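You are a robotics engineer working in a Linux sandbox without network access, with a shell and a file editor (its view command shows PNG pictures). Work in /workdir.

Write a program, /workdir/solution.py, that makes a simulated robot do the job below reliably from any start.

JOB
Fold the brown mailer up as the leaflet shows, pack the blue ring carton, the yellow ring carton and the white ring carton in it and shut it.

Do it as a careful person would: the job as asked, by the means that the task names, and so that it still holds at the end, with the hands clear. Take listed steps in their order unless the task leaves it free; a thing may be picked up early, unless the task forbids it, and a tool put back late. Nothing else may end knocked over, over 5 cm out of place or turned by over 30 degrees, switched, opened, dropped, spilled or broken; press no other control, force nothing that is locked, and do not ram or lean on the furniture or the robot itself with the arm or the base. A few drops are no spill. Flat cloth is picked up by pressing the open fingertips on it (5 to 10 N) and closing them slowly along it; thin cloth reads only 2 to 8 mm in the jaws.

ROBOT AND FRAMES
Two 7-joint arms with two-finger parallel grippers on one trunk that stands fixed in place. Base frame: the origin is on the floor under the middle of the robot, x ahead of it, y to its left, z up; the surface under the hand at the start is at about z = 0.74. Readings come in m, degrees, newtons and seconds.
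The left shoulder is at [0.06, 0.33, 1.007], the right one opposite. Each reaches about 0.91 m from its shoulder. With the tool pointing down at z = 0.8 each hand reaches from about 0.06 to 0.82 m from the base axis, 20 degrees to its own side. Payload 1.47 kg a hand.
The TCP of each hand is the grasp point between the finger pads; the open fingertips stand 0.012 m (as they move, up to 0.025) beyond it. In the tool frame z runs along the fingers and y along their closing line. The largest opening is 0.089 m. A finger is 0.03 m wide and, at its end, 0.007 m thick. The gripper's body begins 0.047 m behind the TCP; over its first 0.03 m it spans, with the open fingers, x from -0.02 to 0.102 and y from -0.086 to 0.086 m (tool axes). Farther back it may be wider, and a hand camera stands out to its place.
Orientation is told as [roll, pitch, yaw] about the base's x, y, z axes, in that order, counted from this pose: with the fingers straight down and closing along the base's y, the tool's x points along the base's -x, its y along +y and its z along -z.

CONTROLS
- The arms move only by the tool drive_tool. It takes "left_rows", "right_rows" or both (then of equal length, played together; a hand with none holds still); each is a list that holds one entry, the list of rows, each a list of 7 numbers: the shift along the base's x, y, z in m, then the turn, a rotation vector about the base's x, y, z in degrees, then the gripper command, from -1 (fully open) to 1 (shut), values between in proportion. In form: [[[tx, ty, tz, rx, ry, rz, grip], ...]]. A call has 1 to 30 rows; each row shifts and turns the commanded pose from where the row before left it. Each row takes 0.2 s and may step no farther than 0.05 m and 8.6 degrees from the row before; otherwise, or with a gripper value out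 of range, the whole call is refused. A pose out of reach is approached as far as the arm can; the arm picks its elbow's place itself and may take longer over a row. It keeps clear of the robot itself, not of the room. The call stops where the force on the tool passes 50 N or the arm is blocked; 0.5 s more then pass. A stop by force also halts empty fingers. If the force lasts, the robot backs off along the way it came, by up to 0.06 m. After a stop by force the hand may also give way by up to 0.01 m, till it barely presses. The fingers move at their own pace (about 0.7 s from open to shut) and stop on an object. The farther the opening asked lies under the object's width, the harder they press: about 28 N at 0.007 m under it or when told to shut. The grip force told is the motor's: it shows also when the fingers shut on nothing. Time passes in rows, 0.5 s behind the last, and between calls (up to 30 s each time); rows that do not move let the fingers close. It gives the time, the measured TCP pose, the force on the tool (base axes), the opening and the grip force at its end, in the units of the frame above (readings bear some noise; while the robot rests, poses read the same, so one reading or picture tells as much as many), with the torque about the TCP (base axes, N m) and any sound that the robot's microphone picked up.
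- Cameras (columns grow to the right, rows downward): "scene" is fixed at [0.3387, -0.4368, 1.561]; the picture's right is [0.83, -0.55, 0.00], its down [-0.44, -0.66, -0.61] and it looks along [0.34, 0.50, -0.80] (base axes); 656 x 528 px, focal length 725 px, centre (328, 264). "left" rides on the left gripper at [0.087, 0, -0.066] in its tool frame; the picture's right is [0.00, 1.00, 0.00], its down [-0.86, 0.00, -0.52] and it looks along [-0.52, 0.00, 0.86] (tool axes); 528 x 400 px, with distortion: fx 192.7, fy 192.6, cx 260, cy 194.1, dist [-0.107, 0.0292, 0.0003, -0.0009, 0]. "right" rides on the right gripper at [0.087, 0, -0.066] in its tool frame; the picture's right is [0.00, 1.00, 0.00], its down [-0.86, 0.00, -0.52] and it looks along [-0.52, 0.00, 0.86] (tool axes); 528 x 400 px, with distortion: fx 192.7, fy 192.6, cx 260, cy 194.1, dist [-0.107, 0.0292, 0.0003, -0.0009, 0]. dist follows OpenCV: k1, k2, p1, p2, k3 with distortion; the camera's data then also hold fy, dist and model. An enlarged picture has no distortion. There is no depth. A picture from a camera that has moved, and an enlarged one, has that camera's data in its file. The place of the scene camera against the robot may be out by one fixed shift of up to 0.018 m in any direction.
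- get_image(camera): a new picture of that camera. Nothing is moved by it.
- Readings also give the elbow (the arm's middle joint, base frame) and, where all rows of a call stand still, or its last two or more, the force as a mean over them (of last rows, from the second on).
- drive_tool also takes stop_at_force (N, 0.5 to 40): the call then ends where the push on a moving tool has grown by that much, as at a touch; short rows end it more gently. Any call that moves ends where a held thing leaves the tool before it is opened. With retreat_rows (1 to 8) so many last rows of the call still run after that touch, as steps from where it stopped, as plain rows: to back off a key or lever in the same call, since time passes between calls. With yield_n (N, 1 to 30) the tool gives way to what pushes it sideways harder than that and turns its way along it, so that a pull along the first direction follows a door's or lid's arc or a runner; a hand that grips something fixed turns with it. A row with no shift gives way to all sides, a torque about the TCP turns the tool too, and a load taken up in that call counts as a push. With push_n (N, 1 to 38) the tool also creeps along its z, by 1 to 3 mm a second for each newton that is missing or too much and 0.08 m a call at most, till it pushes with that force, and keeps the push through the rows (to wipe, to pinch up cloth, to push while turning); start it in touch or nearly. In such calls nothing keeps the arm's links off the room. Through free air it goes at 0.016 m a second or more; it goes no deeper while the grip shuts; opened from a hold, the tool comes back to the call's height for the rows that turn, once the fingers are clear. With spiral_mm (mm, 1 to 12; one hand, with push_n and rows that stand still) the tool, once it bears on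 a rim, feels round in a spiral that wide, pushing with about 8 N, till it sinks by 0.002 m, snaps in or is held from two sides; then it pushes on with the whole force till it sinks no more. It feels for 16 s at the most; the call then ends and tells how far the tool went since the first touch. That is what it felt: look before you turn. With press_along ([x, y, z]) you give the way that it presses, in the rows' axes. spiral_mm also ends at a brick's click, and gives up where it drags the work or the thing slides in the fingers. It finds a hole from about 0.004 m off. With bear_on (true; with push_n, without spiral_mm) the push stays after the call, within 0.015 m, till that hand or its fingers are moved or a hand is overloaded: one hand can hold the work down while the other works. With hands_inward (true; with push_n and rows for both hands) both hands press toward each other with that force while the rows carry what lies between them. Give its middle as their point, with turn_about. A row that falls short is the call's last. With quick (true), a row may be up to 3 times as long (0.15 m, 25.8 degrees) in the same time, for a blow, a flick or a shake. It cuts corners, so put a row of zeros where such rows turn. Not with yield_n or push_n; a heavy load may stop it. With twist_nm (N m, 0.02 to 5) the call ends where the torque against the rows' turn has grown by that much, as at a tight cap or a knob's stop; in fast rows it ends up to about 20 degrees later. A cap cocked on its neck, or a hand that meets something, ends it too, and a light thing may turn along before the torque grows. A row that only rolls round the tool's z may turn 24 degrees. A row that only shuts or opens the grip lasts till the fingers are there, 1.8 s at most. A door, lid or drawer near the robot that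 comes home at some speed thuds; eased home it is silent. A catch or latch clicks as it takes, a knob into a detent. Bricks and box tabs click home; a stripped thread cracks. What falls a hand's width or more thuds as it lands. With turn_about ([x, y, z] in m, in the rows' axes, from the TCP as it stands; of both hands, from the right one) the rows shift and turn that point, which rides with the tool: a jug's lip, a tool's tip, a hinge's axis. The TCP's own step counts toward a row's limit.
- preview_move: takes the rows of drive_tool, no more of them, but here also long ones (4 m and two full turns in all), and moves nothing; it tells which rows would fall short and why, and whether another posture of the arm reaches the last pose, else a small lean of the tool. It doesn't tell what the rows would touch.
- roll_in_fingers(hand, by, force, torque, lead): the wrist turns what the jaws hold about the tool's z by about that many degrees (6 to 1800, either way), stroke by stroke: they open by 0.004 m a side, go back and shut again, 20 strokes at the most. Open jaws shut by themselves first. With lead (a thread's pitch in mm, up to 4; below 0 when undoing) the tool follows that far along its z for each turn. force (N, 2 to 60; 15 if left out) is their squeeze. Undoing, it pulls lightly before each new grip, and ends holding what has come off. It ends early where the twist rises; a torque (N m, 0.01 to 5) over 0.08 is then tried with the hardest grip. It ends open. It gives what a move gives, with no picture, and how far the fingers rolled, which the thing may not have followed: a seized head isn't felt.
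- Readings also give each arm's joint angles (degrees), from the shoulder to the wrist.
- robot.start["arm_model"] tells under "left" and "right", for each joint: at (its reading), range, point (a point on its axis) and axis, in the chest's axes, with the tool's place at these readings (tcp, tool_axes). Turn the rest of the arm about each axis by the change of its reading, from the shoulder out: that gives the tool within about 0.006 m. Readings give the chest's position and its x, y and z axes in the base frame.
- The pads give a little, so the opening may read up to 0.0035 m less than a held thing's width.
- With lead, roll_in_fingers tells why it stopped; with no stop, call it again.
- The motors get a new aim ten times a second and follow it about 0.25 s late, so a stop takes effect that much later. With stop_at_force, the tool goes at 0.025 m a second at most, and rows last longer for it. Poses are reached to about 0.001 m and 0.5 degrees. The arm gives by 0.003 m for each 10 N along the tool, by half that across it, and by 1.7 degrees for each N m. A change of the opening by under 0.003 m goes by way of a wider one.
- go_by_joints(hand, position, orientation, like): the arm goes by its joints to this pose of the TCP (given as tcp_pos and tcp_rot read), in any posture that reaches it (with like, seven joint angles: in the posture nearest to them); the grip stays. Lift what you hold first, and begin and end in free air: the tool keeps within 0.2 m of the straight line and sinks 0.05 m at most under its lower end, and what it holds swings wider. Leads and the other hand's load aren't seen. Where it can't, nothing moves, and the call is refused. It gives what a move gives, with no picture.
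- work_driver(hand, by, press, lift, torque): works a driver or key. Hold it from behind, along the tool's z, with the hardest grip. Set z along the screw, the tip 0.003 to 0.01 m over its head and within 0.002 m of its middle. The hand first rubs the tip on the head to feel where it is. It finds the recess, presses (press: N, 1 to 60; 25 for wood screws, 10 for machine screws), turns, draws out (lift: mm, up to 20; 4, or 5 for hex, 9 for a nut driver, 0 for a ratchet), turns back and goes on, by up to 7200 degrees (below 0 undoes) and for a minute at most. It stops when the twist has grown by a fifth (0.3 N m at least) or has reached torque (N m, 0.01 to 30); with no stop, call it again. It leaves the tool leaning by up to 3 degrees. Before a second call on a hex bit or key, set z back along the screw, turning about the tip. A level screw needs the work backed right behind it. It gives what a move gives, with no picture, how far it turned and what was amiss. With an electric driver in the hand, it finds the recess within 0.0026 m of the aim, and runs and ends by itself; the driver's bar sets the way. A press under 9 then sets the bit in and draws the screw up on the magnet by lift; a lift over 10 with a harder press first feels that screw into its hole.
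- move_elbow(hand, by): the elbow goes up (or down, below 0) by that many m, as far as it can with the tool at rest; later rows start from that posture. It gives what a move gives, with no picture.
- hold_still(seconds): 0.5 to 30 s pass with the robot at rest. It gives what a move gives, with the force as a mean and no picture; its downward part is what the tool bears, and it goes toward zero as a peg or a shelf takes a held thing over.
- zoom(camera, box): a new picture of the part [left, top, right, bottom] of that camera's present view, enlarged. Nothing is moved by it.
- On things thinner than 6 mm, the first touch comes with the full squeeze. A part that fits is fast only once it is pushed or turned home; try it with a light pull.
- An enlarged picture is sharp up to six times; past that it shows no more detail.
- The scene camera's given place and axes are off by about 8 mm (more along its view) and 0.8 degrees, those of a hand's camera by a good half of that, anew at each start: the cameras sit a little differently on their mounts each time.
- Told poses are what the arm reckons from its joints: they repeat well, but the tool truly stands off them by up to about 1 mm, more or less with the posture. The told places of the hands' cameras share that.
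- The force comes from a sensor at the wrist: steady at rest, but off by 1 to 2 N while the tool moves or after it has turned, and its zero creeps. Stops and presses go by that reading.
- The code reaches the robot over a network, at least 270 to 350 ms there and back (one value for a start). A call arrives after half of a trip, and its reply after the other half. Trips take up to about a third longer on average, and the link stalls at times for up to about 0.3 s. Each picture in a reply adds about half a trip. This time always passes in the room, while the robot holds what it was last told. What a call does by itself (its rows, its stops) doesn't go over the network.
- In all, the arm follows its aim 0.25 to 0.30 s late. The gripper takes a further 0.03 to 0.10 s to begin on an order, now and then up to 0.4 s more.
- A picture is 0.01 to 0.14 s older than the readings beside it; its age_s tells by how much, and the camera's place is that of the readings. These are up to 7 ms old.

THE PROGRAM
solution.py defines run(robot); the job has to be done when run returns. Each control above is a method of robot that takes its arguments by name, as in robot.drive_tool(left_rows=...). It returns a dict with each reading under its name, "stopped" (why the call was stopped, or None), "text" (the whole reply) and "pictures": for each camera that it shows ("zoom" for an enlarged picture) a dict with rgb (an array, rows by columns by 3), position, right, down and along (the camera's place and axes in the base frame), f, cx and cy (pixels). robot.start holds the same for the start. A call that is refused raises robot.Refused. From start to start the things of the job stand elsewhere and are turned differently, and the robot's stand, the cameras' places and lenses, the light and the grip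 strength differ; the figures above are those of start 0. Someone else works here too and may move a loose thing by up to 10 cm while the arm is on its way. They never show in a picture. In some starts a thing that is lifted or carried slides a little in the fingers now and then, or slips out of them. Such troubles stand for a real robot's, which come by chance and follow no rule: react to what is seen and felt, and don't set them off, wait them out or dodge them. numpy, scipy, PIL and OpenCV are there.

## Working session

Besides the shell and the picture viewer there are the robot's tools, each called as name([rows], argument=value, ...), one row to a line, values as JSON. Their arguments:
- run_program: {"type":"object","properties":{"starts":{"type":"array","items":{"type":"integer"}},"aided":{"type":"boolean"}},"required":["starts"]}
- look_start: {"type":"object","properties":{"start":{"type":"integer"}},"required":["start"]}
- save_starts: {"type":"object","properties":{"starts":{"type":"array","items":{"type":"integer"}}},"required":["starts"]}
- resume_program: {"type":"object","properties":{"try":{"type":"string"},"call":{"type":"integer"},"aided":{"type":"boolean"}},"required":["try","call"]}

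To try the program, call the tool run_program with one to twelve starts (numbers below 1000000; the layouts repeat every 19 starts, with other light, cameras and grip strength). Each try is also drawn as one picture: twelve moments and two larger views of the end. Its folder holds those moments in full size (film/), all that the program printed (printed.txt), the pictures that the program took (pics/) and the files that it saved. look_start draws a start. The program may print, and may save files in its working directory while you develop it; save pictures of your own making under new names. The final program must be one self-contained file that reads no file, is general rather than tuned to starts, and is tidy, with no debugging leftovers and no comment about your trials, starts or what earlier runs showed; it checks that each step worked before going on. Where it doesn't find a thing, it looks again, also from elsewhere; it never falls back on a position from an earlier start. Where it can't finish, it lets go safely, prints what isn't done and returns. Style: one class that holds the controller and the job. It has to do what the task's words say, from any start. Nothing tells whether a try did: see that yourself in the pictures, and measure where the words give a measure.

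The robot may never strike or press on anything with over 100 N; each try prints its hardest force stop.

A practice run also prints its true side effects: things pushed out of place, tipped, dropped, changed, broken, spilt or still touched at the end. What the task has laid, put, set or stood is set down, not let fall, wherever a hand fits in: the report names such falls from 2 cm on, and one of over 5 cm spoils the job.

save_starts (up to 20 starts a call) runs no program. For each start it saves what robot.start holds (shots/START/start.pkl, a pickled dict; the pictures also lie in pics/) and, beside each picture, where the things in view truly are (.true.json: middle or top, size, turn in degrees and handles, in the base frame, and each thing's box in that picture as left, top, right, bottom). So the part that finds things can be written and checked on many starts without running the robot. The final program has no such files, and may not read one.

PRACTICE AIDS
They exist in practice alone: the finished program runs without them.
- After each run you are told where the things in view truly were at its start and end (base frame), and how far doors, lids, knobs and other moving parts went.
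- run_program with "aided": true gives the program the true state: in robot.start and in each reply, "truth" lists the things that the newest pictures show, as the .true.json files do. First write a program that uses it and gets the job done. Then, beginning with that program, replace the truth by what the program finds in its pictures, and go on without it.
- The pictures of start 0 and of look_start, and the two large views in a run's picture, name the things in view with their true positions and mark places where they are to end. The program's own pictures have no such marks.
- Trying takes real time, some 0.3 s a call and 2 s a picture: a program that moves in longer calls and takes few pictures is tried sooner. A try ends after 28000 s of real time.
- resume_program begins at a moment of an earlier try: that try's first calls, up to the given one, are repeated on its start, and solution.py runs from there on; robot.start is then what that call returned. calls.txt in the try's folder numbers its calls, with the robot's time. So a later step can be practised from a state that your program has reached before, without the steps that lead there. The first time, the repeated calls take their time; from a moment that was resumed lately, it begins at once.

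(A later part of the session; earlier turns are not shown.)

```bash
cd /workdir/dev; cat p/job.py p/move.py
```

```text
class Packer:
    """The controller of both arms and the job that they do."""

    def __init__(self, robot):
        self.robot = robot
        self.reading = robot.start
        self.aim = {hand: np.r_[np.zeros(6), OPEN] for hand in HANDS}
        self.settle()
        self.camera_error = {hand: np.zeros(6) for hand in HANDS}
        self.table = 740.0
        self.edge = None
        self.work_y = 0
        self.place = None
        self.folds = {}
        self.firm = list(PANELS)
        self.cartons = {}
        self.side = 1
        self.load = None
        self.clicks = 0

    def steps(self):
        return [
            ("find the mailer and the cartons", self.survey),
            *((f"clear the {colour} carton out of the way", self.clear_away, colour) for colour in CARTON_SEATS),
            ("look at the blank again", self.inspect),
            ("raise the back wall", self.raise_back_wall),
            ("raise the front wall", self.raise_front_wall),
            ("fold the right ears in", self.fold_ears, 1),
            ("fold the left ears in", self.fold_ears, -1),
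            ("raise and roll the left side wall", self.make_first_side_wall),
            ("click the left wall's tabs home", self.latch_side_wall),
            ("raise and roll the right side wall", self.make_second_side_wall),
            ("click the right wall's tabs home", self.latch_side_wall),
            *((f"pack the {colour} carton", self.pack, colour) for colour in CARTON_SEATS),
            ("fold the right wing", self.fold_wing, 1),
            ("bend the tuck flap", self.bend_flap),
            ("fold the left wing", self.fold_wing, -1),
            ("shut the lid", self.shut_lid),
        ]

    def work(self):
        steps = self.steps()
        while steps and self.attempt(*steps[0]):
            steps.pop(0)
        print("Not done: " + "; ".join(step[0] for step in steps) if steps else "The mailer is packed and shut.")

    def attempt(self, words, step, *arguments):
        """Do a step; where it or its check fails, let go, look and try again."""
        for again in range(TRIES):
            try:
                if again and self.cartons:
                    self.inspect()
                self.keep_handy()
                step(*arguments)
                return True
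            except (RuntimeError, self.robot.Refused) as trouble:
                print(f"Could not {words}: {trouble}")
                self.let_go_safely()
        return False

    def give_up_load(self):
        """Set down what is carried, or note where it was lost."""
        if self.load:
            hand, colour = self.load
            self.cartons[colour].place = self.aim[hand][[0, 1, 3]]
            self.reading = self.robot.hold_still(seconds=1)
            if self.holds(hand):
                self.park(hand, colour)

    def let_go_safely(self):
        for action in (self.give_up_load, lambda: self.let_go(*HANDS)):
            try:
                action()
            except (RuntimeError, self.robot.Refused) as trouble:
                print(f"While letting go: {trouble}")
            self.load = None

    # ---- Moving ----

    def measured(self, hand):
        axes = Rotation.from_euler("xyz", self.reading[hand + "_tcp_rot"], degrees=True).as_matrix() @ DOWN
        tip = 1000 * np.array(self.reading[hand + "_tcp_pos"]) + axes[:, 2] * tip_length(self.aim[hand][6])
        return pose_from(tip, axes, self.aim[hand])

    def force(self, hand):
        return np.array(self.reading[hand + "_contact_force"])

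    def opening(self, hand):
        return 1000 * self.reading[hand + "_gripper_width"]

    def holds(self, hand):
        return self.opening(hand) > self.aim[hand][6] + 2

    def settle(self, hands=HANDS):
        """Count further moves from where the hands really are."""
        self.aim.update({hand: self.measured(hand) for hand in hands})

    def tracks(self, ways, step):
        """Cut the hands' ways into short pieces that keep pace with each other."""
        ways = {hand: np.atleast_2d(way) for hand, way in ways.items()}
        tracks = {hand: [self.aim[hand]] for hand in ways}
        for leg in range(max(map(len, ways.values()))):
            ends = {hand: way[min(leg, len(way) - 1)] for hand, way in ways.items()}
            changes = [ends[hand] - tracks[hand][-1] for hand in ways]
            count = max(max(np.linalg.norm(change[:3]) / step, np.linalg.norm(change[3:6]) / 7.5) for change in changes)
            for hand, end in ends.items():
                poses = np.linspace(tracks[hand][-1], end, int(max(count - 1e-6, 0)) + 2)[1:]
                tracks[hand] += [np.r_[pose[:6], end[6]] for pose in poses]
        return tracks

    def move(self, ways, step=35, rest=0, **options):
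        """Take the hands through their poses, by at most step a row; tells whether a touch that was asked for ended it."""
        tracks = {hand: track + track[-1:] * rest for hand, track in self.tracks(ways, step).items()}
        for first in range(0, max(map(len, tracks.values())) - 1, 30):
            part = {hand: track[first:first + 31] for hand, track in tracks.items()}
            rows = {hand + "_rows": [list(map(row_between, poses, poses[1:]))] for hand, poses in part.items()}
            self.reading = self.robot.drive_tool(**rows, **options)
            self.aim.update({hand: poses[-1] for hand, poses in part.items()})
            self.clicks += str(self.reading.get("heard")).count("click")
            stopped = self.reading["stopped"] or next((key for key in self.reading if "out of reach" in key), None)
            if stopped:
                row = first + int((re.findall(r"row (\d+)", stopped) or [1])[0])
                self.aim.update({hand: track[min(row, len(track) - 1)] for hand, track in tracks.items()})
                self.settle(ways)
                if "as was asked" in stopped:
                    return True
                if "left the tool" not in stopped or self.load:
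                    raise RuntimeError(stopped)
                return self.move({hand: track[row:] for hand, track in tracks.items()}, 1.2 * step, **options)
        return False

    def shift(self, hand, by, **options):
        return self.move({hand: self.aim[hand] + np.r_[by, 0, 0, 0, 0]}, **options)

    def grip(self, hand, opening, rest=0):
        self.move({hand: np.r_[self.aim[hand][:6], opening]}, rest=rest)

    def pinch(self, hand, what):
        self.grip(hand, 0, rest=1)
        if self.opening(hand) < 1.2:
            raise RuntimeError(f"the fingers missed the {what}")

    def press(self, hand, gap, push=22):
        """Go down by gap and on until the hand pushes straight down with this force."""
        zero, touch = self.force(hand), above(self.aim[hand], -gap)
        give = np.r_[polar(-0.15, bearing(hand, touch)), -1 / 2.3, 0, 0, 0, 0]
        self.move({hand: [touch, touch + push * give]}, step=4, rest=2)
        error = self.force(hand) - zero - [0, 0, push]
        if abs(error).max() > 2.5:
            self.shift(hand, np.clip(error / 2.5, -4, 4), step=3, rest=2)

    def hold_height(self, hand, z):
        """Make up for the give of the arm until the fingertips are at z, or push as hard as the card bears."""
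        for _ in range(3):
            missing = z - self.measured(hand)[2]
            rise = max(missing, min(0, self.force(hand)[2] - 31) / 2)
            if not -1 < rise < 0.4:
                self.shift(hand, (0, 0, rise), step=4, rest=2)

    def let_go(self, *hands):
        """Ease off, open the fingers and lift the hands clear."""
        self.move({hand: above(self.measured(hand), 1) for hand in hands}, step=5)
        widths = {hand: self.opening(hand) + 20 if self.holds(hand) else self.aim[hand][6] for hand in hands}
        opened = {hand: np.r_[self.aim[hand][:6], np.clip(width, 30, OPEN)] for hand, width in widths.items()}
        self.move(opened)
        self.move({hand: at_least(pose, self.table + 85) for hand, pose in opened.items()})

    def home(self, hand, yaw):
        """A free spot beside the mailer, from which the hand's camera sees it and where the hand can turn round."""
        sign = SIGNS[hand]
        y = sign * (200 + max(sign * self.place[1], sign * self.work_y))
        pose = np.r_[max(self.place[0] - 30, 340), y, self.table + FREE_HEIGHT, yaw, 0, 0, self.aim[hand][6]]
        pose[3] += sign * max(0, 8 - spin(hand, pose))
        return pose

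    def swing(self, hand, yaw):
        """Turn the hand round where it is, by the joints, into the posture with the elbow up."""
        goal = np.r_[self.aim[hand][:3], yaw, 0, 0, self.aim[hand][6]]
        posture = [-SIGNS[hand] * bearing(hand, goal), 0, 0, 130, 0, 50, float(np.clip(spin(hand, goal) - 180, -170, 170))]
        self.reading = self.robot.go_by_joints(
            hand=hand, position=(tcp_of(goal) / 1000).tolist(), orientation=[0, 0, float(wrap(yaw))], like=posture)
        self.aim[hand] = goal
        if self.reading["stopped"]:
            self.settle()
            raise RuntimeError(self.reading["stopped"])

    def travel(self, goals, height=FREE_HEIGHT):
        """Go to the goals by way of this height, and feel for obstacles on the way down."""
        level = self.table + height
        turning = [hand for hand, goal in goals.items() if abs(goal[3] - self.aim[hand][3]) > 60]
        if turning:
            self.move({hand: [at_least(self.aim[hand], level), self.home(hand, self.aim[hand][3])] for hand in turning})
        for hand in turning:
            self.swing(hand, self.home(hand, goals[hand][3])[3])
        self.move({hand: [at_least(self.aim[hand], level), at_least(goal, level)] for hand, goal in goals.items()})
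        if any(goal[2] < level for goal in goals.values()) and self.move(goals, step=5, stop_at_force=8):
            raise RuntimeError("something is in the way of the hand")

    # ---- Poses in the mailer's axes, mirrored for work on its left side ----

    @property
    def worker(self):
        return HANDS[self.side > 0]

    @property
    def holder(self):
        return HANDS[self.side < 0]

    def along(self, vector):
        return rotation([0, 0, 1], self.place[2] - 90) @ (np.asarray(vector, float) * [self.side, 1, 1])

    def pose(self, point, yaw=0, lean=(0, 0), opening=0, at=(0, 0, 0)):
        """The pose that brings the spot at (tool axes, from the fingertips) to a point of the mailer."""
        pose = np.r_[self.place[:2], self.table, self.side * yaw + self.place[2], self.along([*lean, 0])[:2], opening]
        pose[:3] += self.along(point) - tool_axes(pose) @ (np.array(at) * [1, self.side, 1])
        return pose

    def offset(self, pose, vector):
        return pose + np.r_[self.along(vector), 0, 0, 0, 0]

    def turned(self, pose, pivot, axis, degrees):
        """A pose swung about a line of the mailer."""
        turn, pivot = rotation(self.along(axis), self.side * degrees), self.pose(pivot)[:3]
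        return pose_from(pivot + turn @ (pose[:3] - pivot), turn @ tool_axes(pose), pose)
```

```bash
cd /workdir/dev; cat p/see.py p/carry.py
```

```text
    # ---- Seeing ----

    def view_of(self, hand, picture):
        view = make_view(picture)
        view.hand, view.error = hand, self.camera_error[hand]
        pose = self.measured(hand)
        palm = project(view, tcp_of(pose) + tool_axes(pose) @ (27, 0, -44))
        view.hidden[max(int(palm[1]), 0):] = True
        other = self.measured(HANDS[hand == "left"])
        for low, high in hand_boxes(other[6]):
            points = other[:3] + np.array(list(itertools.product(*np.linspace(low, high, 5).T))) @ tool_axes(other).T
            points = points[(points - view.position) @ view.axes[:, 2] > 20]
            if len(points):
                view.hidden |= cv2.fillConvexPoly(np.uint8(view.hidden), cv2.convexHull(np.int32(project(view, points))), 1) > 0
        view.brown[view.hidden] = 0
        return view

    def look(self, hands=HANDS):
        return [self.view_of(hand, self.robot.get_image(camera=hand)["pictures"][hand]) for hand in hands]

    def lookouts(self, hands=HANDS):
        """Views from where the hands are, then from further spots high over the table."""
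        yield self.look(hands)
        for x, apart, yaw in ((430, 170, 10), (480, 330, 30), (600, 250, 180)):
            self.move({hand: at_least(self.aim[hand], self.table + 250) for hand in HANDS})
            for hand, sign in SIGNS.items():
                self.swing(hand, sign * 180)
                self.move({hand: np.r_[x, 50 + sign * apart, self.table + 250, self.aim[hand][3:]]})
                self.swing(hand, sign * yaw)
            yield self.look()

    def top_view(self, view, xs, ys, height=0):
        """The colours of a level grid above the table; NaN where the camera can't see it."""
        pixels = project(view, np.stack(np.broadcast_arrays(xs[:, None], ys, self.table + height), -1))
        return np.where(sample(view.hidden, pixels, 1)[..., None] > 0, np.nan, sample(view.rgb, pixels, np.nan))

    def table_edge(self, views):
        """The x at which the coloured floor gives way to the grey table, if that is in view."""
        xs, ys = np.arange(150.0, 650), np.arange(-300.0, 500, 5)
        votes = 0
        for view in views:
            tint = np.log(self.top_view(view, xs, ys)).std(2)
            votes = votes + np.nan_to_num(np.clip(tint[:-6], 0.04, 0.14) - np.clip(tint[6:], 0.04, 0.14)).sum(1)
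        return xs[3 + votes.argmax()] if votes.max() > 1 else None

    def search_mailer(self, views, middle, spans):
        """The place at which the mailer's panels lie most fully on brown."""
        points = np.vstack([points for points, _ in folded(self.folds, dots).values()])

        def score(places):
            return sum(sample(view.brown, project(view, placed(points, places, self.table))).mean(1) for view in views)

        return search(score, middle, spans, (22, 22, 10))[0]

    def fit_mailer(self, views, place, calibrate=()):
        """Fit the outlines of the mailer's firm panels to the views, and with them the named hands' cameras.

        Gives the place and the share of the outlines that fits.
        """
        shape = folded(self.folds)
        values = np.r_[place, np.zeros(6 * len(calibrate))]
        doubt = np.tile((0.2, 0.2, 0.2, 2, 2, 2), len(calibrate))

        def misfits(values):
            for hand, error in zip(calibrate, values[3:].reshape(-1, 6)):
                self.camera_error[hand][:] = error
            return np.concatenate([(project(view, placed(points, values[:3], self.table)) * normals).sum(1) - borders
                                   for view, (points, normals, borders, _) in zip(views, matches)])

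        for reach in (14, 10, 6, 4, 3):
            matches = [match_edges(view, shape, self.firm, values[:3], self.table, reach) for view in views]
            if sum(len(match[0]) for match in matches) < 25:
                return place, 0
            values = least_squares(lambda v: np.r_[misfits(v), v[3:] * doubt], values, loss="cauchy", f_scale=reach / 4).x
        return np.r_[values[:2], wrap(values[2])], (abs(misfits(values)) < 2).sum() / sum(match[3] for match in matches)

    def locate(self):
        """Find the mailer anew, at or near its last place; gives the views that show it."""
        for views in self.lookouts():
            place, share = self.fit_mailer(views, self.place)
            for shift in itertools.product((0, -80, 80), (0, -80, 80), (0,)):
                if share < 0.8:
                    other = self.fit_mailer(views, self.search_mailer(views, self.place + shift, (45, 45, 40)))
                    place, share = other if other[1] > share else (place, share)
            if share >= 0.6:
                self.place = place
                return views
        raise RuntimeError("the mailer is not to be seen as it should be")

    def inspect(self):
        """Stand back with both hands and look at the mailer."""
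        self.travel({hand: self.home(hand, pose[3] if abs(pose[3]) > 150 else 0) for hand, pose in self.aim.items()}, height=85)
        self.settle()
        return self.locate()

    def seen_fold(self, views, name, folds):
        """The angle of one of the folds at which the mailer covers the brown in the views best."""
        def agreement(angle):
            outlines = [placed(outline, self.place, self.table) for outline, _ in folded({**folds, name: angle}).values()]
            return sum((view.brown * silhouette(view, outlines)).sum() for view in views) - abs(angle - folds[name])

        return max(range(-30, 121, 5), key=agreement)

    def confirm(self, expected):
        """Look whether the creases are bent as expected, each given as (usual angle, least angle)."""
        self.folds.update({name: usual for name, (usual, _) in expected.items()})
        views = self.inspect()
        for name in expected:
            self.folds[name] = self.seen_fold(views, name, self.folds)
        for name, (_, least) in expected.items():
            if self.folds[name] < least:
                raise RuntimeError(f"the {name[0]} stands at only {self.folds[name]} degrees")

    def carton_spots(self, view, colour):
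        """Middles of carton-sized patches of this colour on the table."""
        xs, ys = self.edge + np.arange(0.0, 460, 3), np.arange(-620.0, 680, 3)
        top = np.nan_to_num(self.top_view(view, xs, ys, 20), nan=0.9)
        ground = cv2.medianBlur(np.clip(100 * top[..., 1], 1, 255).astype(np.uint8), 51) / 100
        mask = cv2.morphologyEx(np.uint8(tone(top, colour, ground) > 0.5), cv2.MORPH_CLOSE, np.ones((17, 17), np.uint8))
        _, _, stats, middles = cv2.connectedComponentsWithStats(mask)
        spots = [(xs[0], ys[0]) + 3 * middle[::-1] for middle, stat in zip(middles, stats) if stat[4] > 80 and max(stat[2:4]) < 50]
        labels = self.carton_spots(view, "blue") + self.carton_spots(view, "yellow") if colour == "white" else []
        return [spot for spot in spots if all(np.linalg.norm(spot - label) > 35 for label in labels)]

    def fit_carton(self, view, colour, spot):
        """The carton that shows best near this spot: its place, its size as it lies, and how clearly it shows."""
        ring = np.array([(*spot + polar(65, angle), self.table) for angle in range(0, 360, 10)])
        ground = np.percentile(sample(view.rgb[..., 1], project(view, ring), 0.5), 65)
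        tones = np.maximum(tone(view.rgb, colour, ground), tone(view.rgb, "white", ground))
        tones, fits = cv2.morphologyEx(tones, cv2.MORPH_CLOSE, np.ones((7, 7), np.uint8)), []
        sides = 0.2 if colour == "white" else 1
        for size in CARTON_LIES:
            place, score = search(lambda places: carton_score(view, tones, sides, size, places, self.table),
                                  (*spot, 0), (18, 18, 90), (3, 3, 7.5))
            fits.append(SimpleNamespace(place=place, size=size, score=score - 0.08 * CARTON_LIES.index(size)))
        return max(fits, key=lambda fit: fit.score)

    def seen_carton(self, views, colour):
        """The likeliest carton of this colour in the views, if any."""
        known = [self.cartons[colour].place[:2]] if colour in self.cartons else []
        fits = [self.fit_carton(view, colour, spot) for view in views for spot in self.carton_spots(view, colour) + known]
        return max((fit for fit in fits if fit.score > 0.45), default=None,
                   key=lambda fit: fit.score - np.linalg.norm(fit.place[:2] - [*known, self.place[:2]][0]) / 2000)

    def find_carton(self, colour, lookouts):
        for views in lookouts:
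            carton = self.seen_carton(views, colour)
            if carton:
                self.cartons[colour] = carton
                return carton
        raise RuntimeError(f"the {colour} carton is not to be seen")

    def survey(self):
        """Find the table's edge, the blank and the cartons, and learn from the blank how the cameras sit."""
        for far in self.lookouts():
            self.edge = self.table_edge(far)
            if self.edge:
                guess = self.search_mailer(far, (self.edge + 200, 0, 0), (200, 350, 180))
                self.place, share = self.fit_mailer(far, guess, calibrate=HANDS)
                if share > 0.7:
                    break
        else:
            raise RuntimeError("no flat blank is to be seen on the table")
        middle, near = placed((0, 50, FREE_HEIGHT + 20), self.place, self.table), []
        for yaw in (210, 30):
            for hand, sign in SIGNS.items():
                self.swing(hand, sign * yaw)
            self.move({hand: np.r_[middle + (-20, sign * 150, 0), sign * yaw, 0, 0, 0] for hand, sign in SIGNS.items()}, rest=1)
            near += self.look()
        self.place, share = self.fit_mailer(near, self.search_mailer(near, self.place, (140, 140, 50)), calibrate=HANDS)
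        if share < 0.85:
            raise RuntimeError("the views of the blank don't agree")
        self.edge = self.table_edge(far + near)
        ys = [self.find_carton(colour, itertools.chain([far + near], self.lookouts())).place[1] for colour in CARTON_SEATS]
        self.work_y = np.clip((min(ys) + max(ys)) / 2, 0, 90)

    # ---- Cartons ----

    def obstacles(self, colour):
        """Points on the mailer and on the cartons other than this one."""
        mailer = np.vstack([points for kind in (beads, dots) for points, _ in folded(self.folds, kind).values()])
        others = [placed(beads(top_corners(carton.size)), carton.place, self.table) for name, carton in self.cartons.items() if name != colour]
        return np.vstack([placed(mailer, self.place, self.table), *others])

    def grasp(self, hand, colour):
        """The freest pose that grips a carton; by choice across its width, upright, and with the camera not behind it."""
        carton, obstacles, grasps = self.cartons[colour], self.obstacles(colour), []
        outward = bearing(hand, carton.place)
        middle = outward + SIGNS[hand] * 98
        for (turn, width), spare, back in itertools.product(zip((0, 90), carton.size), (26, 12), (12, 0, -12)):
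            yaw = middle + wrap(carton.place[2] + turn - middle, 180)
            inward = polar(-np.sign(np.cos(np.radians(yaw - outward))), yaw)
            poses = [np.r_[carton.place[:2] - polar(back, yaw), self.table + 12, yaw, lean * inward, width + spare] for lean in (0, 15, 30)]
            grasps += [(pose, width) for pose in poses if in_reach(hand, above(pose, FREE_HEIGHT))][:1]
        if not grasps:
            raise RuntimeError("the carton is out of reach")
        return min(grasps, key=lambda grasp: (hits(grasp[0], obstacles), abs(grasp[0][3]) > 145))

    def approach(self, colour):
        """Bring the nearer hand over a carton and look at it from there."""
        for _ in range(TRIES):
            hand = "left" if self.cartons[colour].place[1] > self.work_y else "right"
            self.travel({hand: np.r_[above(self.grasp(hand, colour)[0], 90)[:6], OPEN]})
            carton = self.find_carton(colour, self.lookouts([hand]))
            if np.linalg.norm(carton.place[:2] - self.aim[hand][:2]) < 40:
                return hand
            self.travel({hand: self.home(hand, self.aim[hand][3])})
        raise RuntimeError("the carton doesn't stay where it was seen")

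    def pick(self, hand, colour):
        grasp, width = self.grasp(hand, colour)
        self.travel({hand: grasp}, height=75 if abs(grasp[3] - self.aim[hand][3]) < 60 else FREE_HEIGHT)
        self.grip(hand, width - 8, rest=2)
        if not self.holds(hand) or min(abs(self.opening(hand) - side + 1) for side in self.cartons[colour].size) > 4:
            self.grip(hand, grasp[6])
            raise RuntimeError("the fingers don't hold the carton by its sides")
        self.load = hand, colour

    def set_down(self, hand, colour, height, spot):
        """Lower the carried carton from about this height till it touches, let it go and see where it lies."""
        start = self.aim[hand][2]
        if self.holds(hand):
            self.shift(hand, (0, 0, -height - 4), step=3.5, stop_at_force=3)
        if not self.holds(hand):
            raise RuntimeError("the carton slipped out of the fingers")
        if start - self.aim[hand][2] < height - 20:
            raise RuntimeError("the carton met something on its way down")
        self.load = None
        self.cartons[colour].place[:2] = spot
        self.grip(hand, self.opening(hand) + 7, rest=1)
        self.shift(hand, (0, 0, 90))
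        self.find_carton(colour, self.lookouts([hand]))

    def parking_spot(self, hand, colour):
        """A free spot at the table's edge, beside the work area."""
        for offset in range(380, 600, 15):
            spot = np.array([self.edge + 65, self.work_y + SIGNS[hand] * offset])
            if np.linalg.norm(self.obstacles(colour)[:, :2] - spot, axis=1).min() > 58:
                return spot
        raise RuntimeError("there is no free spot for the carton")

    def park(self, hand, colour):
        height = 74 if self.folds else 38
        spot, lifted = self.parking_spot(hand, colour), at_least(self.aim[hand], self.table + 12 + height)
        yaw = SIGNS[hand] * (35 if self.opening(hand) > 50 else 90)
        turn = rotation([0, 0, 1], yaw - lifted[3])[:2, :2]
        over = np.r_[spot - polar(12, yaw), lifted[2], yaw, turn @ lifted[4:6], lifted[6]]
        lane = min(lifted[1], self.work_y + 180)
        self.move({hand: [lifted, np.r_[lifted[0] - 20, lane, lifted[2:]], np.r_[over[0], lane, over[2:]], over]}, step=25)
        self.set_down(hand, colour, height, spot)
        self.travel({hand: self.home(hand, self.aim[hand][3])})

    def in_the_way(self, colour):
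        x, y, _ = self.cartons[colour].place
        return abs(y - self.work_y) < 345 or x > self.edge + 200

    def clear_away(self, colour):
        if self.in_the_way(colour):
            self.pick(self.approach(colour), colour)
            self.park(*self.load)
        if self.in_the_way(colour):
            raise RuntimeError("the carton still lies in the way")

    def seated(self, colour):
        place = self.cartons[colour].place
        offset = rotation([0, 0, 1], -self.place[2])[:2, :2] @ (place[:2] - self.pose((*CARTON_SEATS[colour], 0))[:2])
        return abs(offset).max() < 9 and abs(wrap(place[2] - self.place[2], 180)) < 12

    def lay_in(self, hand, colour):
        """Carry the carton low to the mailer's side, lift it over the wall and set it on its seat."""
        (x, y), lane = CARTON_SEATS[colour], np.clip(self.place[1] - self.aim[hand][1], -200, 200)
        height = 86 if abs(lane) < 200 else 50
        lifted = at_least(self.aim[hand], self.table + height)

        def over(x, y, z=86):
            return self.pose((x, y - 12, z), opening=lifted[6])

        beside = over(lane, 0, height)
        way = [np.r_[lifted[0], beside[1], lifted[2:]], beside, over(lane, 0), over(np.clip(lane, -48, 48), 0)]
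        self.move({hand: [lifted, *way, over(x, y)]}, step=25)
        self.locate()
        self.travel({hand: over(x, y)}, height=80)
        self.set_down(hand, colour, 71, self.pose((x, y, 0))[:2])

    def pack(self, colour):
        """Lay a carton on its seat in the mailer; one that can only be gripped awkwardly is first parked."""
        self.side = 1
        hand = self.approach(colour)
        self.pick(hand, colour)
        offset = self.cartons[colour].place[:2] - self.aim[hand][:2] - polar(12, self.aim[hand][3])
        if self.opening(hand) > 50 or np.linalg.norm([*offset, *self.aim[hand][4:6]]) > 5:
            self.park(*self.load)
            self.pick(self.approach(colour), colour)
        self.lay_in(*self.load)
        self.inspect()
        if not self.seated(colour):
            raise RuntimeError("the carton doesn't lie on its seat in the mailer")
```

```bash
cd /workdir/dev; cat p/fold.py p/lid.py p/tail.py
```

```text
    # ---- Sliding the blank ----

    def cage(self, hold, place, slack, height):
        """Poses with each hand's fingers in a notch of the blank; hold gives the notches and the hands' yaws against it."""
        return {hand: np.r_[placed([*notch + slack * np.sign(notch), height + 1.2], place, self.table),
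                            place[2] + yaw, polar(11 * np.sign(notch[0]), place[2] + 90), 0]
                for hand, notch, yaw in zip(HANDS, *hold)}

    def cage_fits(self, hold, place):
        poses = self.cage(hold, place, 0, 0)
        across = poses["left"] - poses["right"]
        nearest = self.edge + 4 - 9 * abs(np.cos(np.radians(place[2])))
        return across[1] > 0.55 * abs(across[0]) and all(
            pose[0] > nearest and in_reach(hand, pose) and 5 < spin(hand, pose) < 250 for hand, pose in poses.items())

    def plan_stroke(self, goal):
        """The hold that takes the blank farthest toward goal, and the places on its way."""
        middles = [place + np.r_[polar(50, place[2]), 0] for place in (self.place, goal)]
        if abs(self.place[2]) > 65:
            middles.insert(1, np.r_[self.edge + 175, np.sign(self.place[2]) * np.array([-60, 55])])
        way = [middle - np.r_[polar(50, middle[2]), 0] for start, end in zip(middles, middles[1:])
               for middle in np.linspace(start, end, int(np.linalg.norm((end - start) * (1, 1, 3.5)) / 4.5) + 2)]
        holds = itertools.product([*NOTCH_PAIRS, *NOTCH_PAIRS[:, ::-1]], itertools.product((0, 180, -180, 360), (0, -180, 180, -360)))
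        strokes = [(hold, list(itertools.takewhile(lambda place: self.cage_fits(hold, place), way))) for hold in holds]
        return max(strokes, key=lambda stroke: len(stroke[1]))

    def slide_blank(self):
        """Bring the blank square before the robot, with its front wall hanging over the table's edge."""
        goal = np.array([self.edge + 84, self.work_y, 0])
        for _ in range(8):
            if (abs(self.place - goal) < (4, 12, 2.5)).all():
                return
            hold, way = self.plan_stroke(goal + np.sign(goal - self.place) * (3, 0, 0))
            if not way:
                break
            self.travel(self.cage(hold, way[0], 7, 70), height=70)
            self.locate()
            if (abs(wrap(self.place - way[0])) > (8, 8, 3)).any():
                continue
            way[0] = way[0] + wrap(self.place - way[0])
            self.travel(self.cage(hold, way[0], 7, 8), height=35)
            self.settle()
            self.move(self.cage(hold, way[0], 7, 0), step=4)
            stages = [(way[0], 7), (way[0], 7), (way[0], 4), *((place, 0.7) for place in way), (way[-1], 5)]
            self.move({hand: [self.cage(hold, *stage, 0)[hand] for stage in stages] for hand in HANDS}, step=7, push_n=3)
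            self.move(self.cage(hold, way[-1], 7, 70))
            self.settle()
            self.place = way[-1]
            self.locate()
        raise RuntimeError("the blank did not get to its place")

    # ---- Back and front walls ----

    def behind_lid(self, angle):
        y, z = polar(125, angle) + polar(np.interp(angle, (15, 90), (26, 15)), angle - 90) + (57.4, 1.5)
        return self.pose((100, y, z), np.interp(angle, (60, 120), (-90, -180)), (np.interp(angle, (60, 120), (62, 50)), 0))

    def on_back_wall(self, angle, x=75, radius=45):
        y, z = polar(radius, angle) + polar(5.5, angle - 90) + (57.4, 1.5)
        return self.pose((x, y, z), -180, (40, 0), at=(-12, 5, -4))

    def under_front_wall(self, angle):
        y, z = polar(51, angle) + polar(1.5, angle - 90) + (57.4, 1.5)
        lean, depth = np.interp(angle, (40, 100), (-20, -10)), np.interp(angle, (0, 100), (24, 18))
        return self.pose((65, -y, z), -180, (5, lean), at=(16, 0, -depth))

    def on_front_wall(self, angle):
        y, z = polar(45, angle) + polar(1.5, angle - 90) + (57.4, 1.5)
        return self.pose((65, -y, z), -180, (5, -10), at=(15.5, 0, -1))

    def overbend(self, on_wall, angles):
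        """Push a wall far past upright, so that it springs back to nearly upright."""
        for angle in angles:
            self.move({"right": on_wall(angle)}, step=3)
            if np.linalg.norm(self.force("right")) > 28:
                break

    def raise_back_wall(self):
        """Tip the blank over the table's edge, get under the lid, hold the base down and swing the lid up."""
        self.side = 1
        self.slide_blank()
        self.firm = side_wall(-1) + side_wall(1)
        self.travel({"left": self.pose((-25, -106, 12), 0, (-10, 0), at=(-14, 0, 0)),
                     "right": self.pose((150, 180, 19), -90, (62, 0))}, height=60)
        self.shift("left", (0, 0, -20), step=2.5, rest=2)
        self.move({"right": self.pose((100, 180, 19), -90, (62, 0))}, step=15)
        self.shift("left", (0, 0, 20), step=3)
        self.travel({"left": self.pose((-15, -35, 23), 0, (0, -30), OPEN, at=(14, 0, 0))}, height=45)
        self.press("left", 20)
        self.move({"right": [self.behind_lid(angle) for angle in range(20, 121, 5)]}, step=11)
        self.move({"right": [self.on_back_wall(120, x, radius) for x, radius in ((85, 95), (75, 62), (75, 45))]}, step=10)
        self.overbend(self.on_back_wall, (150, 155, 160, 165, 170))
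        away = [self.pose(point, -180, (45, 0)) for point in ((80, 70, 45), (100, 140, 45), (190, 140, 60))]
        self.move({"right": [self.on_back_wall(angle) for angle in (150, 135, 120)] + away}, step=12)
        self.let_go("left")
        self.confirm({("back", 0): (70, 50), ("lid", 0): (0, -30)})

    def raise_front_wall(self):
        """Hold the base down and lift the wall from below the table's edge."""
        self.travel({"left": self.pose((-50, 2, 9), 0, (0, -6), OPEN, at=(14, 0, 0))}, height=70)
        self.press("left", 6)
        self.travel({"right": self.pose((65, -135, 60), -180, (5, -10))}, height=60)
        self.move({"right": [self.pose(point, -180, (5, -20)) for point in ((65, -134, 8), (65, -121, -27))]}, step=12)
        self.move({"right": [self.under_front_wall(angle) for angle in range(0, 101, 10)]}, step=5)
        self.overbend(self.on_front_wall, (120, 140, 146))
        self.move({"right": [self.on_front_wall(angle) for angle in (135, 120, 100, 80, 60)]}, step=12)
        self.shift("right", self.along((0, -15, 40)))
        self.let_go("left")
        self.confirm({("front", 0): (70, 50)})

    # ---- Ears ----

    def hold_front_wall(self):
        self.travel({self.holder: self.pose((-55, -66, 24), 270, (-10, 0), 50)}, height=75)
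        self.move({self.holder: self.pose((-55, -57.4, 24), 270, (-10, 0), CARD)}, step=3)
        self.pinch(self.holder, "front wall")
        self.shift(self.holder, (0, 0, -2.5), rest=1)

    def keep_handy(self):
        """Once the front wall stands, pull the mailer by it to where both hands work well, if it isn't there."""
        if self.folds.get(("front", 0), 0) < 50:
            return
        x, y, turn = self.place
        if not max(self.edge + 62, 420) < x < max(self.edge + 90, 575) or abs(y - self.work_y) > 35 or abs(turn) > 10:
            self.hold_front_wall()
            self.place = np.array([max(self.edge + 72, 450), self.work_y, 0])
            self.move({self.holder: [above(self.aim[self.holder], 2.5), self.pose((-55, -57.4, 24), 270, (-10, 0))]}, step=8)
            self.let_go(self.holder)
            self.inspect()

    def on_ear(self, end, angle, radius=36):
        """Behind the back (end 1) or front (end -1) ear, which is bent by this angle."""
        x, y = polar(radius, angle) + polar(1.5, angle - 90)
        lean = (np.interp(angle, (30, 120), (28, 5)), np.interp(angle, (50, 140), (0, -27))) if end > 0 else (5, 0)
        return self.pose((92.6 + x, end * (59 - y + 6.5 * np.cos(np.radians(angle))), 27), -270, lean, at=(-15, 0, -2))

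    def fold_ears(self, side):
        self.side = side
        self.hold_front_wall()
        for end, bend in ((1, 174), (-1, 153)):
            start = self.offset(self.on_ear(end, 0, 33), (0, end * 38, 0))
            self.travel({self.worker: self.offset(start, (20, 0, 50))}, height=65)
            self.move({self.worker: start}, step=20)
            self.move({self.worker: [self.on_ear(end, angle) for angle in np.linspace(0, bend, 12)]}, step=10)
            way = [self.on_ear(end, angle) for angle in (140, 110, 80, 50)]
            self.move({self.worker: way + [above(self.on_ear(end, 30, 75), 50)]}, step=20)
        self.let_go(self.holder)
        self.confirm({("back ear", side): (80, 55), ("front ear", side): (80, 55)})

    # ---- Side walls ----

    def hold_side_wall(self, y, z, lean):
        self.travel({self.holder: self.pose((-97, y, z), 0, (0, lean), 36)}, height=80)
        self.move({self.holder: self.pose((-92.4, y, z), 0, (0, lean), 5.5)}, step=2, rest=3)
        if self.opening(self.holder) < 7:
            raise RuntimeError("the fingers missed the side wall")
        self.shift(self.holder, (0, 0, -1))

    def on_side_wall(self, x, z, lean=0, opening=60):
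        """The back edge of the inner fingertip at (x, z)."""
        return self.pose((x, -3, z), 0, (lean, 0), opening, at=(0, opening / 2 + 6.5, 0))

    def under_side_wall(self, angle):
        x, z = polar(110, angle) + (104.3, -np.interp(angle, (20, 90), (26, 20)))
        return self.on_side_wall(x, z, np.interp(angle, (20, 45), (0, 10)))

    def over_side_wall(self, angle):
        x, z = polar(np.interp(angle, (0, 90), (40, 49)), 90 + angle) + polar(np.interp(angle, (0, 90), (1.5, 5)), angle)
        return self.on_side_wall(95.8 + x, 56.5 + z, 10)

    def astride_side_wall(self, angle):
        x, z = polar(np.interp(angle, (100, 150), (40, 46)), 90 + angle) + polar(1.5, angle)
        x, z = x + 89, z + np.interp(angle, (160, 180), (56.5, 59))
        lean = np.interp(angle, (110, 160), (10, 0))
        opening = (np.interp(angle, (100, 130), (108, 97.3)) - x) / np.cos(np.radians(lean))
        return self.pose((x, -3, z), 0, (lean, 0), opening, at=(0, opening / 2, 0))

    def lift_side_wall(self):
        """Tip the mailer with the holding hand, get a finger under the flat side wall and push it upright."""
        self.firm = side_wall(-self.side) + [("base", 0), ("front", 0)] * (self.side > 0)
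        level = self.aim[self.holder]
        tilted = [above(self.turned(level, (-95.8, 0, 0), (0, -1, 0), tilt), tilt / 3) for tilt in range(8)]
        self.travel({self.worker: self.on_side_wall(228, 5)}, height=70)
        self.move({self.holder: tilted[1::2]}, rest=1)
        self.move({self.worker: self.on_side_wall(212, 8)}, step=5)
        self.move({self.worker: [self.under_side_wall(angle) for angle in range(20, 91, 5)], self.holder: tilted[6::-1]}, step=12)

    def square_walls(self):
        """Pull the front and back walls upright by their ears, then hold them so by the ears of the other side."""
        worker, holder = self.worker, self.holder
        self.travel({worker: self.pose((98, 6, 30), opening=30)}, height=120)
        self.move({worker: self.pose((92.6, 6, 30), opening=CARD)}, step=2)
        self.pinch(worker, "ears")
        self.shift(worker, self.along((0, -3, -29)), step=4, rest=2)
        self.hold_height(worker, self.table + 5.5)
        self.grip(holder, 30)
        self.travel({holder: self.pose((2, -2, 9), 270, (-12, 0), 7, at=(-14, 0, 0))}, height=70)
        self.press(holder, 6, 26)
        self.hold_height(worker, self.table + 5.5)
        self.move({worker: above(self.measured(worker), 3.3)}, step=4, rest=1)
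        self.hold_height(worker, self.aim[worker][2])
        self.let_go(holder)
        self.travel({holder: self.pose((-97, 2, 18), opening=30)}, height=80)
        self.move({holder: self.pose((-92.6, 2, 18), opening=10)}, step=2)
        self.press(holder, 15)
        self.pinch(holder, "ears")

    def roll_side_wall(self):
        """Roll the upright wall's inner half over the ears, squeeze it down and seat it."""
        hand, self.clicks = self.worker, 0
        self.move({hand: [self.over_side_wall(angle) for angle in range(10, 91, 10)]}, step=10)
        self.move({hand: [self.astride_side_wall(angle) for angle in (100, 110, 120, 130, 140, 150, 158, 166, 173, 180)]}, step=3)
        self.grip(hand, 0, rest=2)
        for _ in range(TRIES):
            if self.opening(hand) > 11:
                self.move({hand: [self.pose((92.4, -3, 16), 0, (lean, 0)) for lean in (4, 8, 4, 0, -3, 0)]}, rest=2)
        if not 7 < self.opening(hand) < 11:
            raise RuntimeError("the inner wall did not go down")
        self.seat_side_wall()
        self.folds.update(BOXED)
        self.firm += side_wall(self.side) + [("base", 0)]
        self.confirm({name: (90, 70) for name in side_wall(self.side)})

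    def seat_side_wall(self):
        """With the fingers astride the rolled wall, press it down with the palm, last with the other hand's grip eased."""
        hand = self.worker
        leaning, seating = self.pose((92.4, 10, 34), 0, (0, -35), 12), self.pose((92.4, 28, 23), 0, (0, -35), 9.5)
        self.grip(hand, 12)
        for push in (24, 28, 32):
            self.move({hand: [leaning, seating]}, step=6)
            self.press(hand, 8, push)
            self.move({hand: seating}, step=6)
            if self.clicks >= 2:
                break
        self.grip(self.holder, 12)
        self.press(hand, 8, 30)
        self.move({hand: [seating, np.r_[leaning[:6], 30], self.pose((92.4, -3, 24), opening=30)]}, step=10)
        self.let_go(*HANDS)

    def latch_side_wall(self):
        if not self.clicks:
            self.travel({self.worker: self.pose((92.4, -3, 24), opening=30)}, height=80)
            self.seat_side_wall()
            self.inspect()
        if not self.clicks:
            raise RuntimeError("the tabs were not heard to click")

    def make_first_side_wall(self):
        self.side = -1
        self.hold_front_wall()
        self.lift_side_wall()
        away = [self.on_side_wall(215, 60), self.on_side_wall(215, 120)]
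        self.move({self.worker: [self.under_side_wall(angle) for angle in (75, 60, 45)] + away})
        self.square_walls()
        self.grip(self.worker, 10)
        self.travel({self.worker: self.pose((130, -3, 110), opening=60)}, height=110)
        if self.seen_fold(self.look([self.worker]), ("front", 0), {**self.folds, **BOXED}) < 80:
            raise RuntimeError("the front wall sprang back")
        self.travel({self.worker: self.on_side_wall(222, 20, 10)}, height=110)
        self.move({self.worker: [self.under_side_wall(angle) for angle in range(30, 91, 5)]}, step=12)
        self.roll_side_wall()

    def make_second_side_wall(self):
        self.side = 1
        self.hold_side_wall(-3, 26, 0)
        self.lift_side_wall()
        self.roll_side_wall()

    # ---- Lid ----

    def on_lid(self, pose):
        """A pose made for an upright lid, leaned back with the open lid."""
        return self.turned(pose, (0, 60, 56.8), (-1, 0, 0), 17)

    def astride_flap(self, bend, opening=0, back=0):
        x, z = polar(back, 30) + (48, 193)
        return self.on_lid(self.turned(self.pose((x, 60, z), -270, (52, 0), opening), (0, 60, 168.3), (1, 0, 0), bend))

    def bend_flap(self):
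        self.side = -1
        self.hold_side_wall(-28, 35, -12)
        self.travel({"left": self.astride_flap(0, 60, 65)}, height=200)
        self.move({"left": self.astride_flap(0, 60)}, step=20)
        self.pinch("left", "flap")
        self.move({"left": [self.astride_flap(bend) for bend in np.linspace(7, 105, 15)]}, step=10)
        self.move({"left": [self.astride_flap(bend) for bend in np.linspace(98, 56, 7)]}, step=10)
        self.grip("left", 30)
        self.move({"left": [self.astride_flap(56, 30, 65), self.pose((150, -10, 200), -270, (30, 0), 30)]})
        self.let_go("right")
        self.confirm({("lid", 0): (-15, -30), ("flap", 0): (55, 30)})

    def astride_wing(self, bend, opening=0, back=0):
        x, z = polar(back, 45) + (115, 123)
        return self.on_lid(self.turned(self.pose((x, 60, z), -90, (45, 0), opening), (84.4, 60, 0), (0, 0, -1), bend))

    def on_wing(self, x, forward, opening=42):
        """The inner corner of the front finger's pad at this offset from the wing's crease."""
        return self.on_lid(self.pose((84.4 + x, 60 - forward, 118), -90, (50, 0), opening, at=(15, -opening / 2, 0)))

    def fold_wing(self, side):
        """Twist the wing forward, then squeeze it flat against the lid, from where it springs back to square."""
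        self.side = side
        hand = self.worker
        self.hold_side_wall(-28, 35, -12)
        self.travel({hand: self.astride_wing(0, 46, 55)}, height=150)
        self.move({hand: self.astride_wing(0, 46)}, step=20)
        self.pinch(hand, "wing")
        self.move({hand: [self.astride_wing(bend) for bend in np.linspace(7, 84, 12)]}, step=10)
        self.move({hand: [self.astride_wing(bend) for bend in np.linspace(77, 42, 6)]}, step=10)
        self.grip(hand, 26)
        self.move({hand: [self.astride_wing(42, 26, 50), self.on_wing(56, 24), self.on_wing(42, 8)]}, step=20)
        self.move({hand: [self.on_wing(28, 20), self.on_wing(16, 25), self.on_wing(0, 24)]}, step=8)
        self.move({hand: [self.on_wing(-12, 24, 32), self.on_wing(-22, 21, 26), self.on_wing(-28, 15, 18)]}, step=6)
        self.move({hand: self.on_wing(-28, 6, 7)}, step=4, rest=1)
        self.move({hand: [self.on_wing(-26, 20, 34), self.on_wing(0, 30), self.on_wing(45, 30)]}, step=15)
        self.let_go(self.holder)
        self.confirm({("lid", 0): (-15, -30), ("wing", side): (90, 70)})

    def over_box(self, y, z, lean, opening):
        """The middle of the front fingertip at (y, z), with the jaws closing from front to back."""
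        pose = self.pose((22, y, z), -90, (12, 0), opening, at=(-12, -opening / 2 - 3.2, -1.5))
        return self.turned(pose, (0, y, z), (1, 0, 0), lean)

    def on_flap(self, gape, bend, opening=30):
        """The front fingertip on the outside of the flap, with the lid open by gape and the flap bent by bend."""
        slope = gape - bend
        y, z = polar(111.5, gape) + polar(np.interp(slope, (-85, 50), (26, 33)), slope) + polar(5, slope + 90)
        return self.over_box(np.interp(bend, (75, 95), (56.5, 61)) - y, 56.8 + z, np.interp(slope, (-10, 40), (15, 0)), opening)

    def behind_box(self, *point):
        return self.pose(point, 180, (-14, 10), 80, at=(-16, 0, -4))

    def shut_lid(self):
        """Lead the lid down by its flap and tuck that behind the front wall, while the other hand backs the box."""
        self.side = -1
        self.travel({"right": self.behind_box(-215, 85, 50)}, height=90)
        self.travel({"left": self.offset(self.on_flap(120, 55), (150, 0, 0))})
        self.move({"left": self.on_flap(120, 55)}, step=20)
        self.move({"left": [self.on_flap(gape, np.interp(gape, (80, 105), (72, 55))) for gape in (*range(110, 49, -10), 42)]}, step=10)
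        self.move({"right": [self.behind_box(-10, 85, 40), self.behind_box(-10, 61, 40)]}, step=25)
        for stage in ((39, 85, 40), (37, 96, 50), (34, 106, 60), (26, 106, 70), (18, 104, 70)):
            self.move({"left": self.on_flap(*stage)}, step=4)
        for stage in ((-54, 63, 3, 66), (-72, 62, 3, 86), (-72, 48, 8, 86), (-64, 44, 9, 66)):
            self.move({"left": self.over_box(*stage)}, step=4)
        self.let_go(*HANDS)
        self.folds.update({("flap", 0): 90})
        self.confirm({("lid", 0): (90, 75)})
        self.travel({"left": self.pose((0, -36, 80))}, height=80)
        self.shift("left", (0, 0, -27), step=2, stop_at_force=10, rest=2)
        self.shift("left", (0, 0, 30), step=5)
        self.confirm({("lid", 0): (90, 85)})


def run(robot):
    Packer(robot).work()
```

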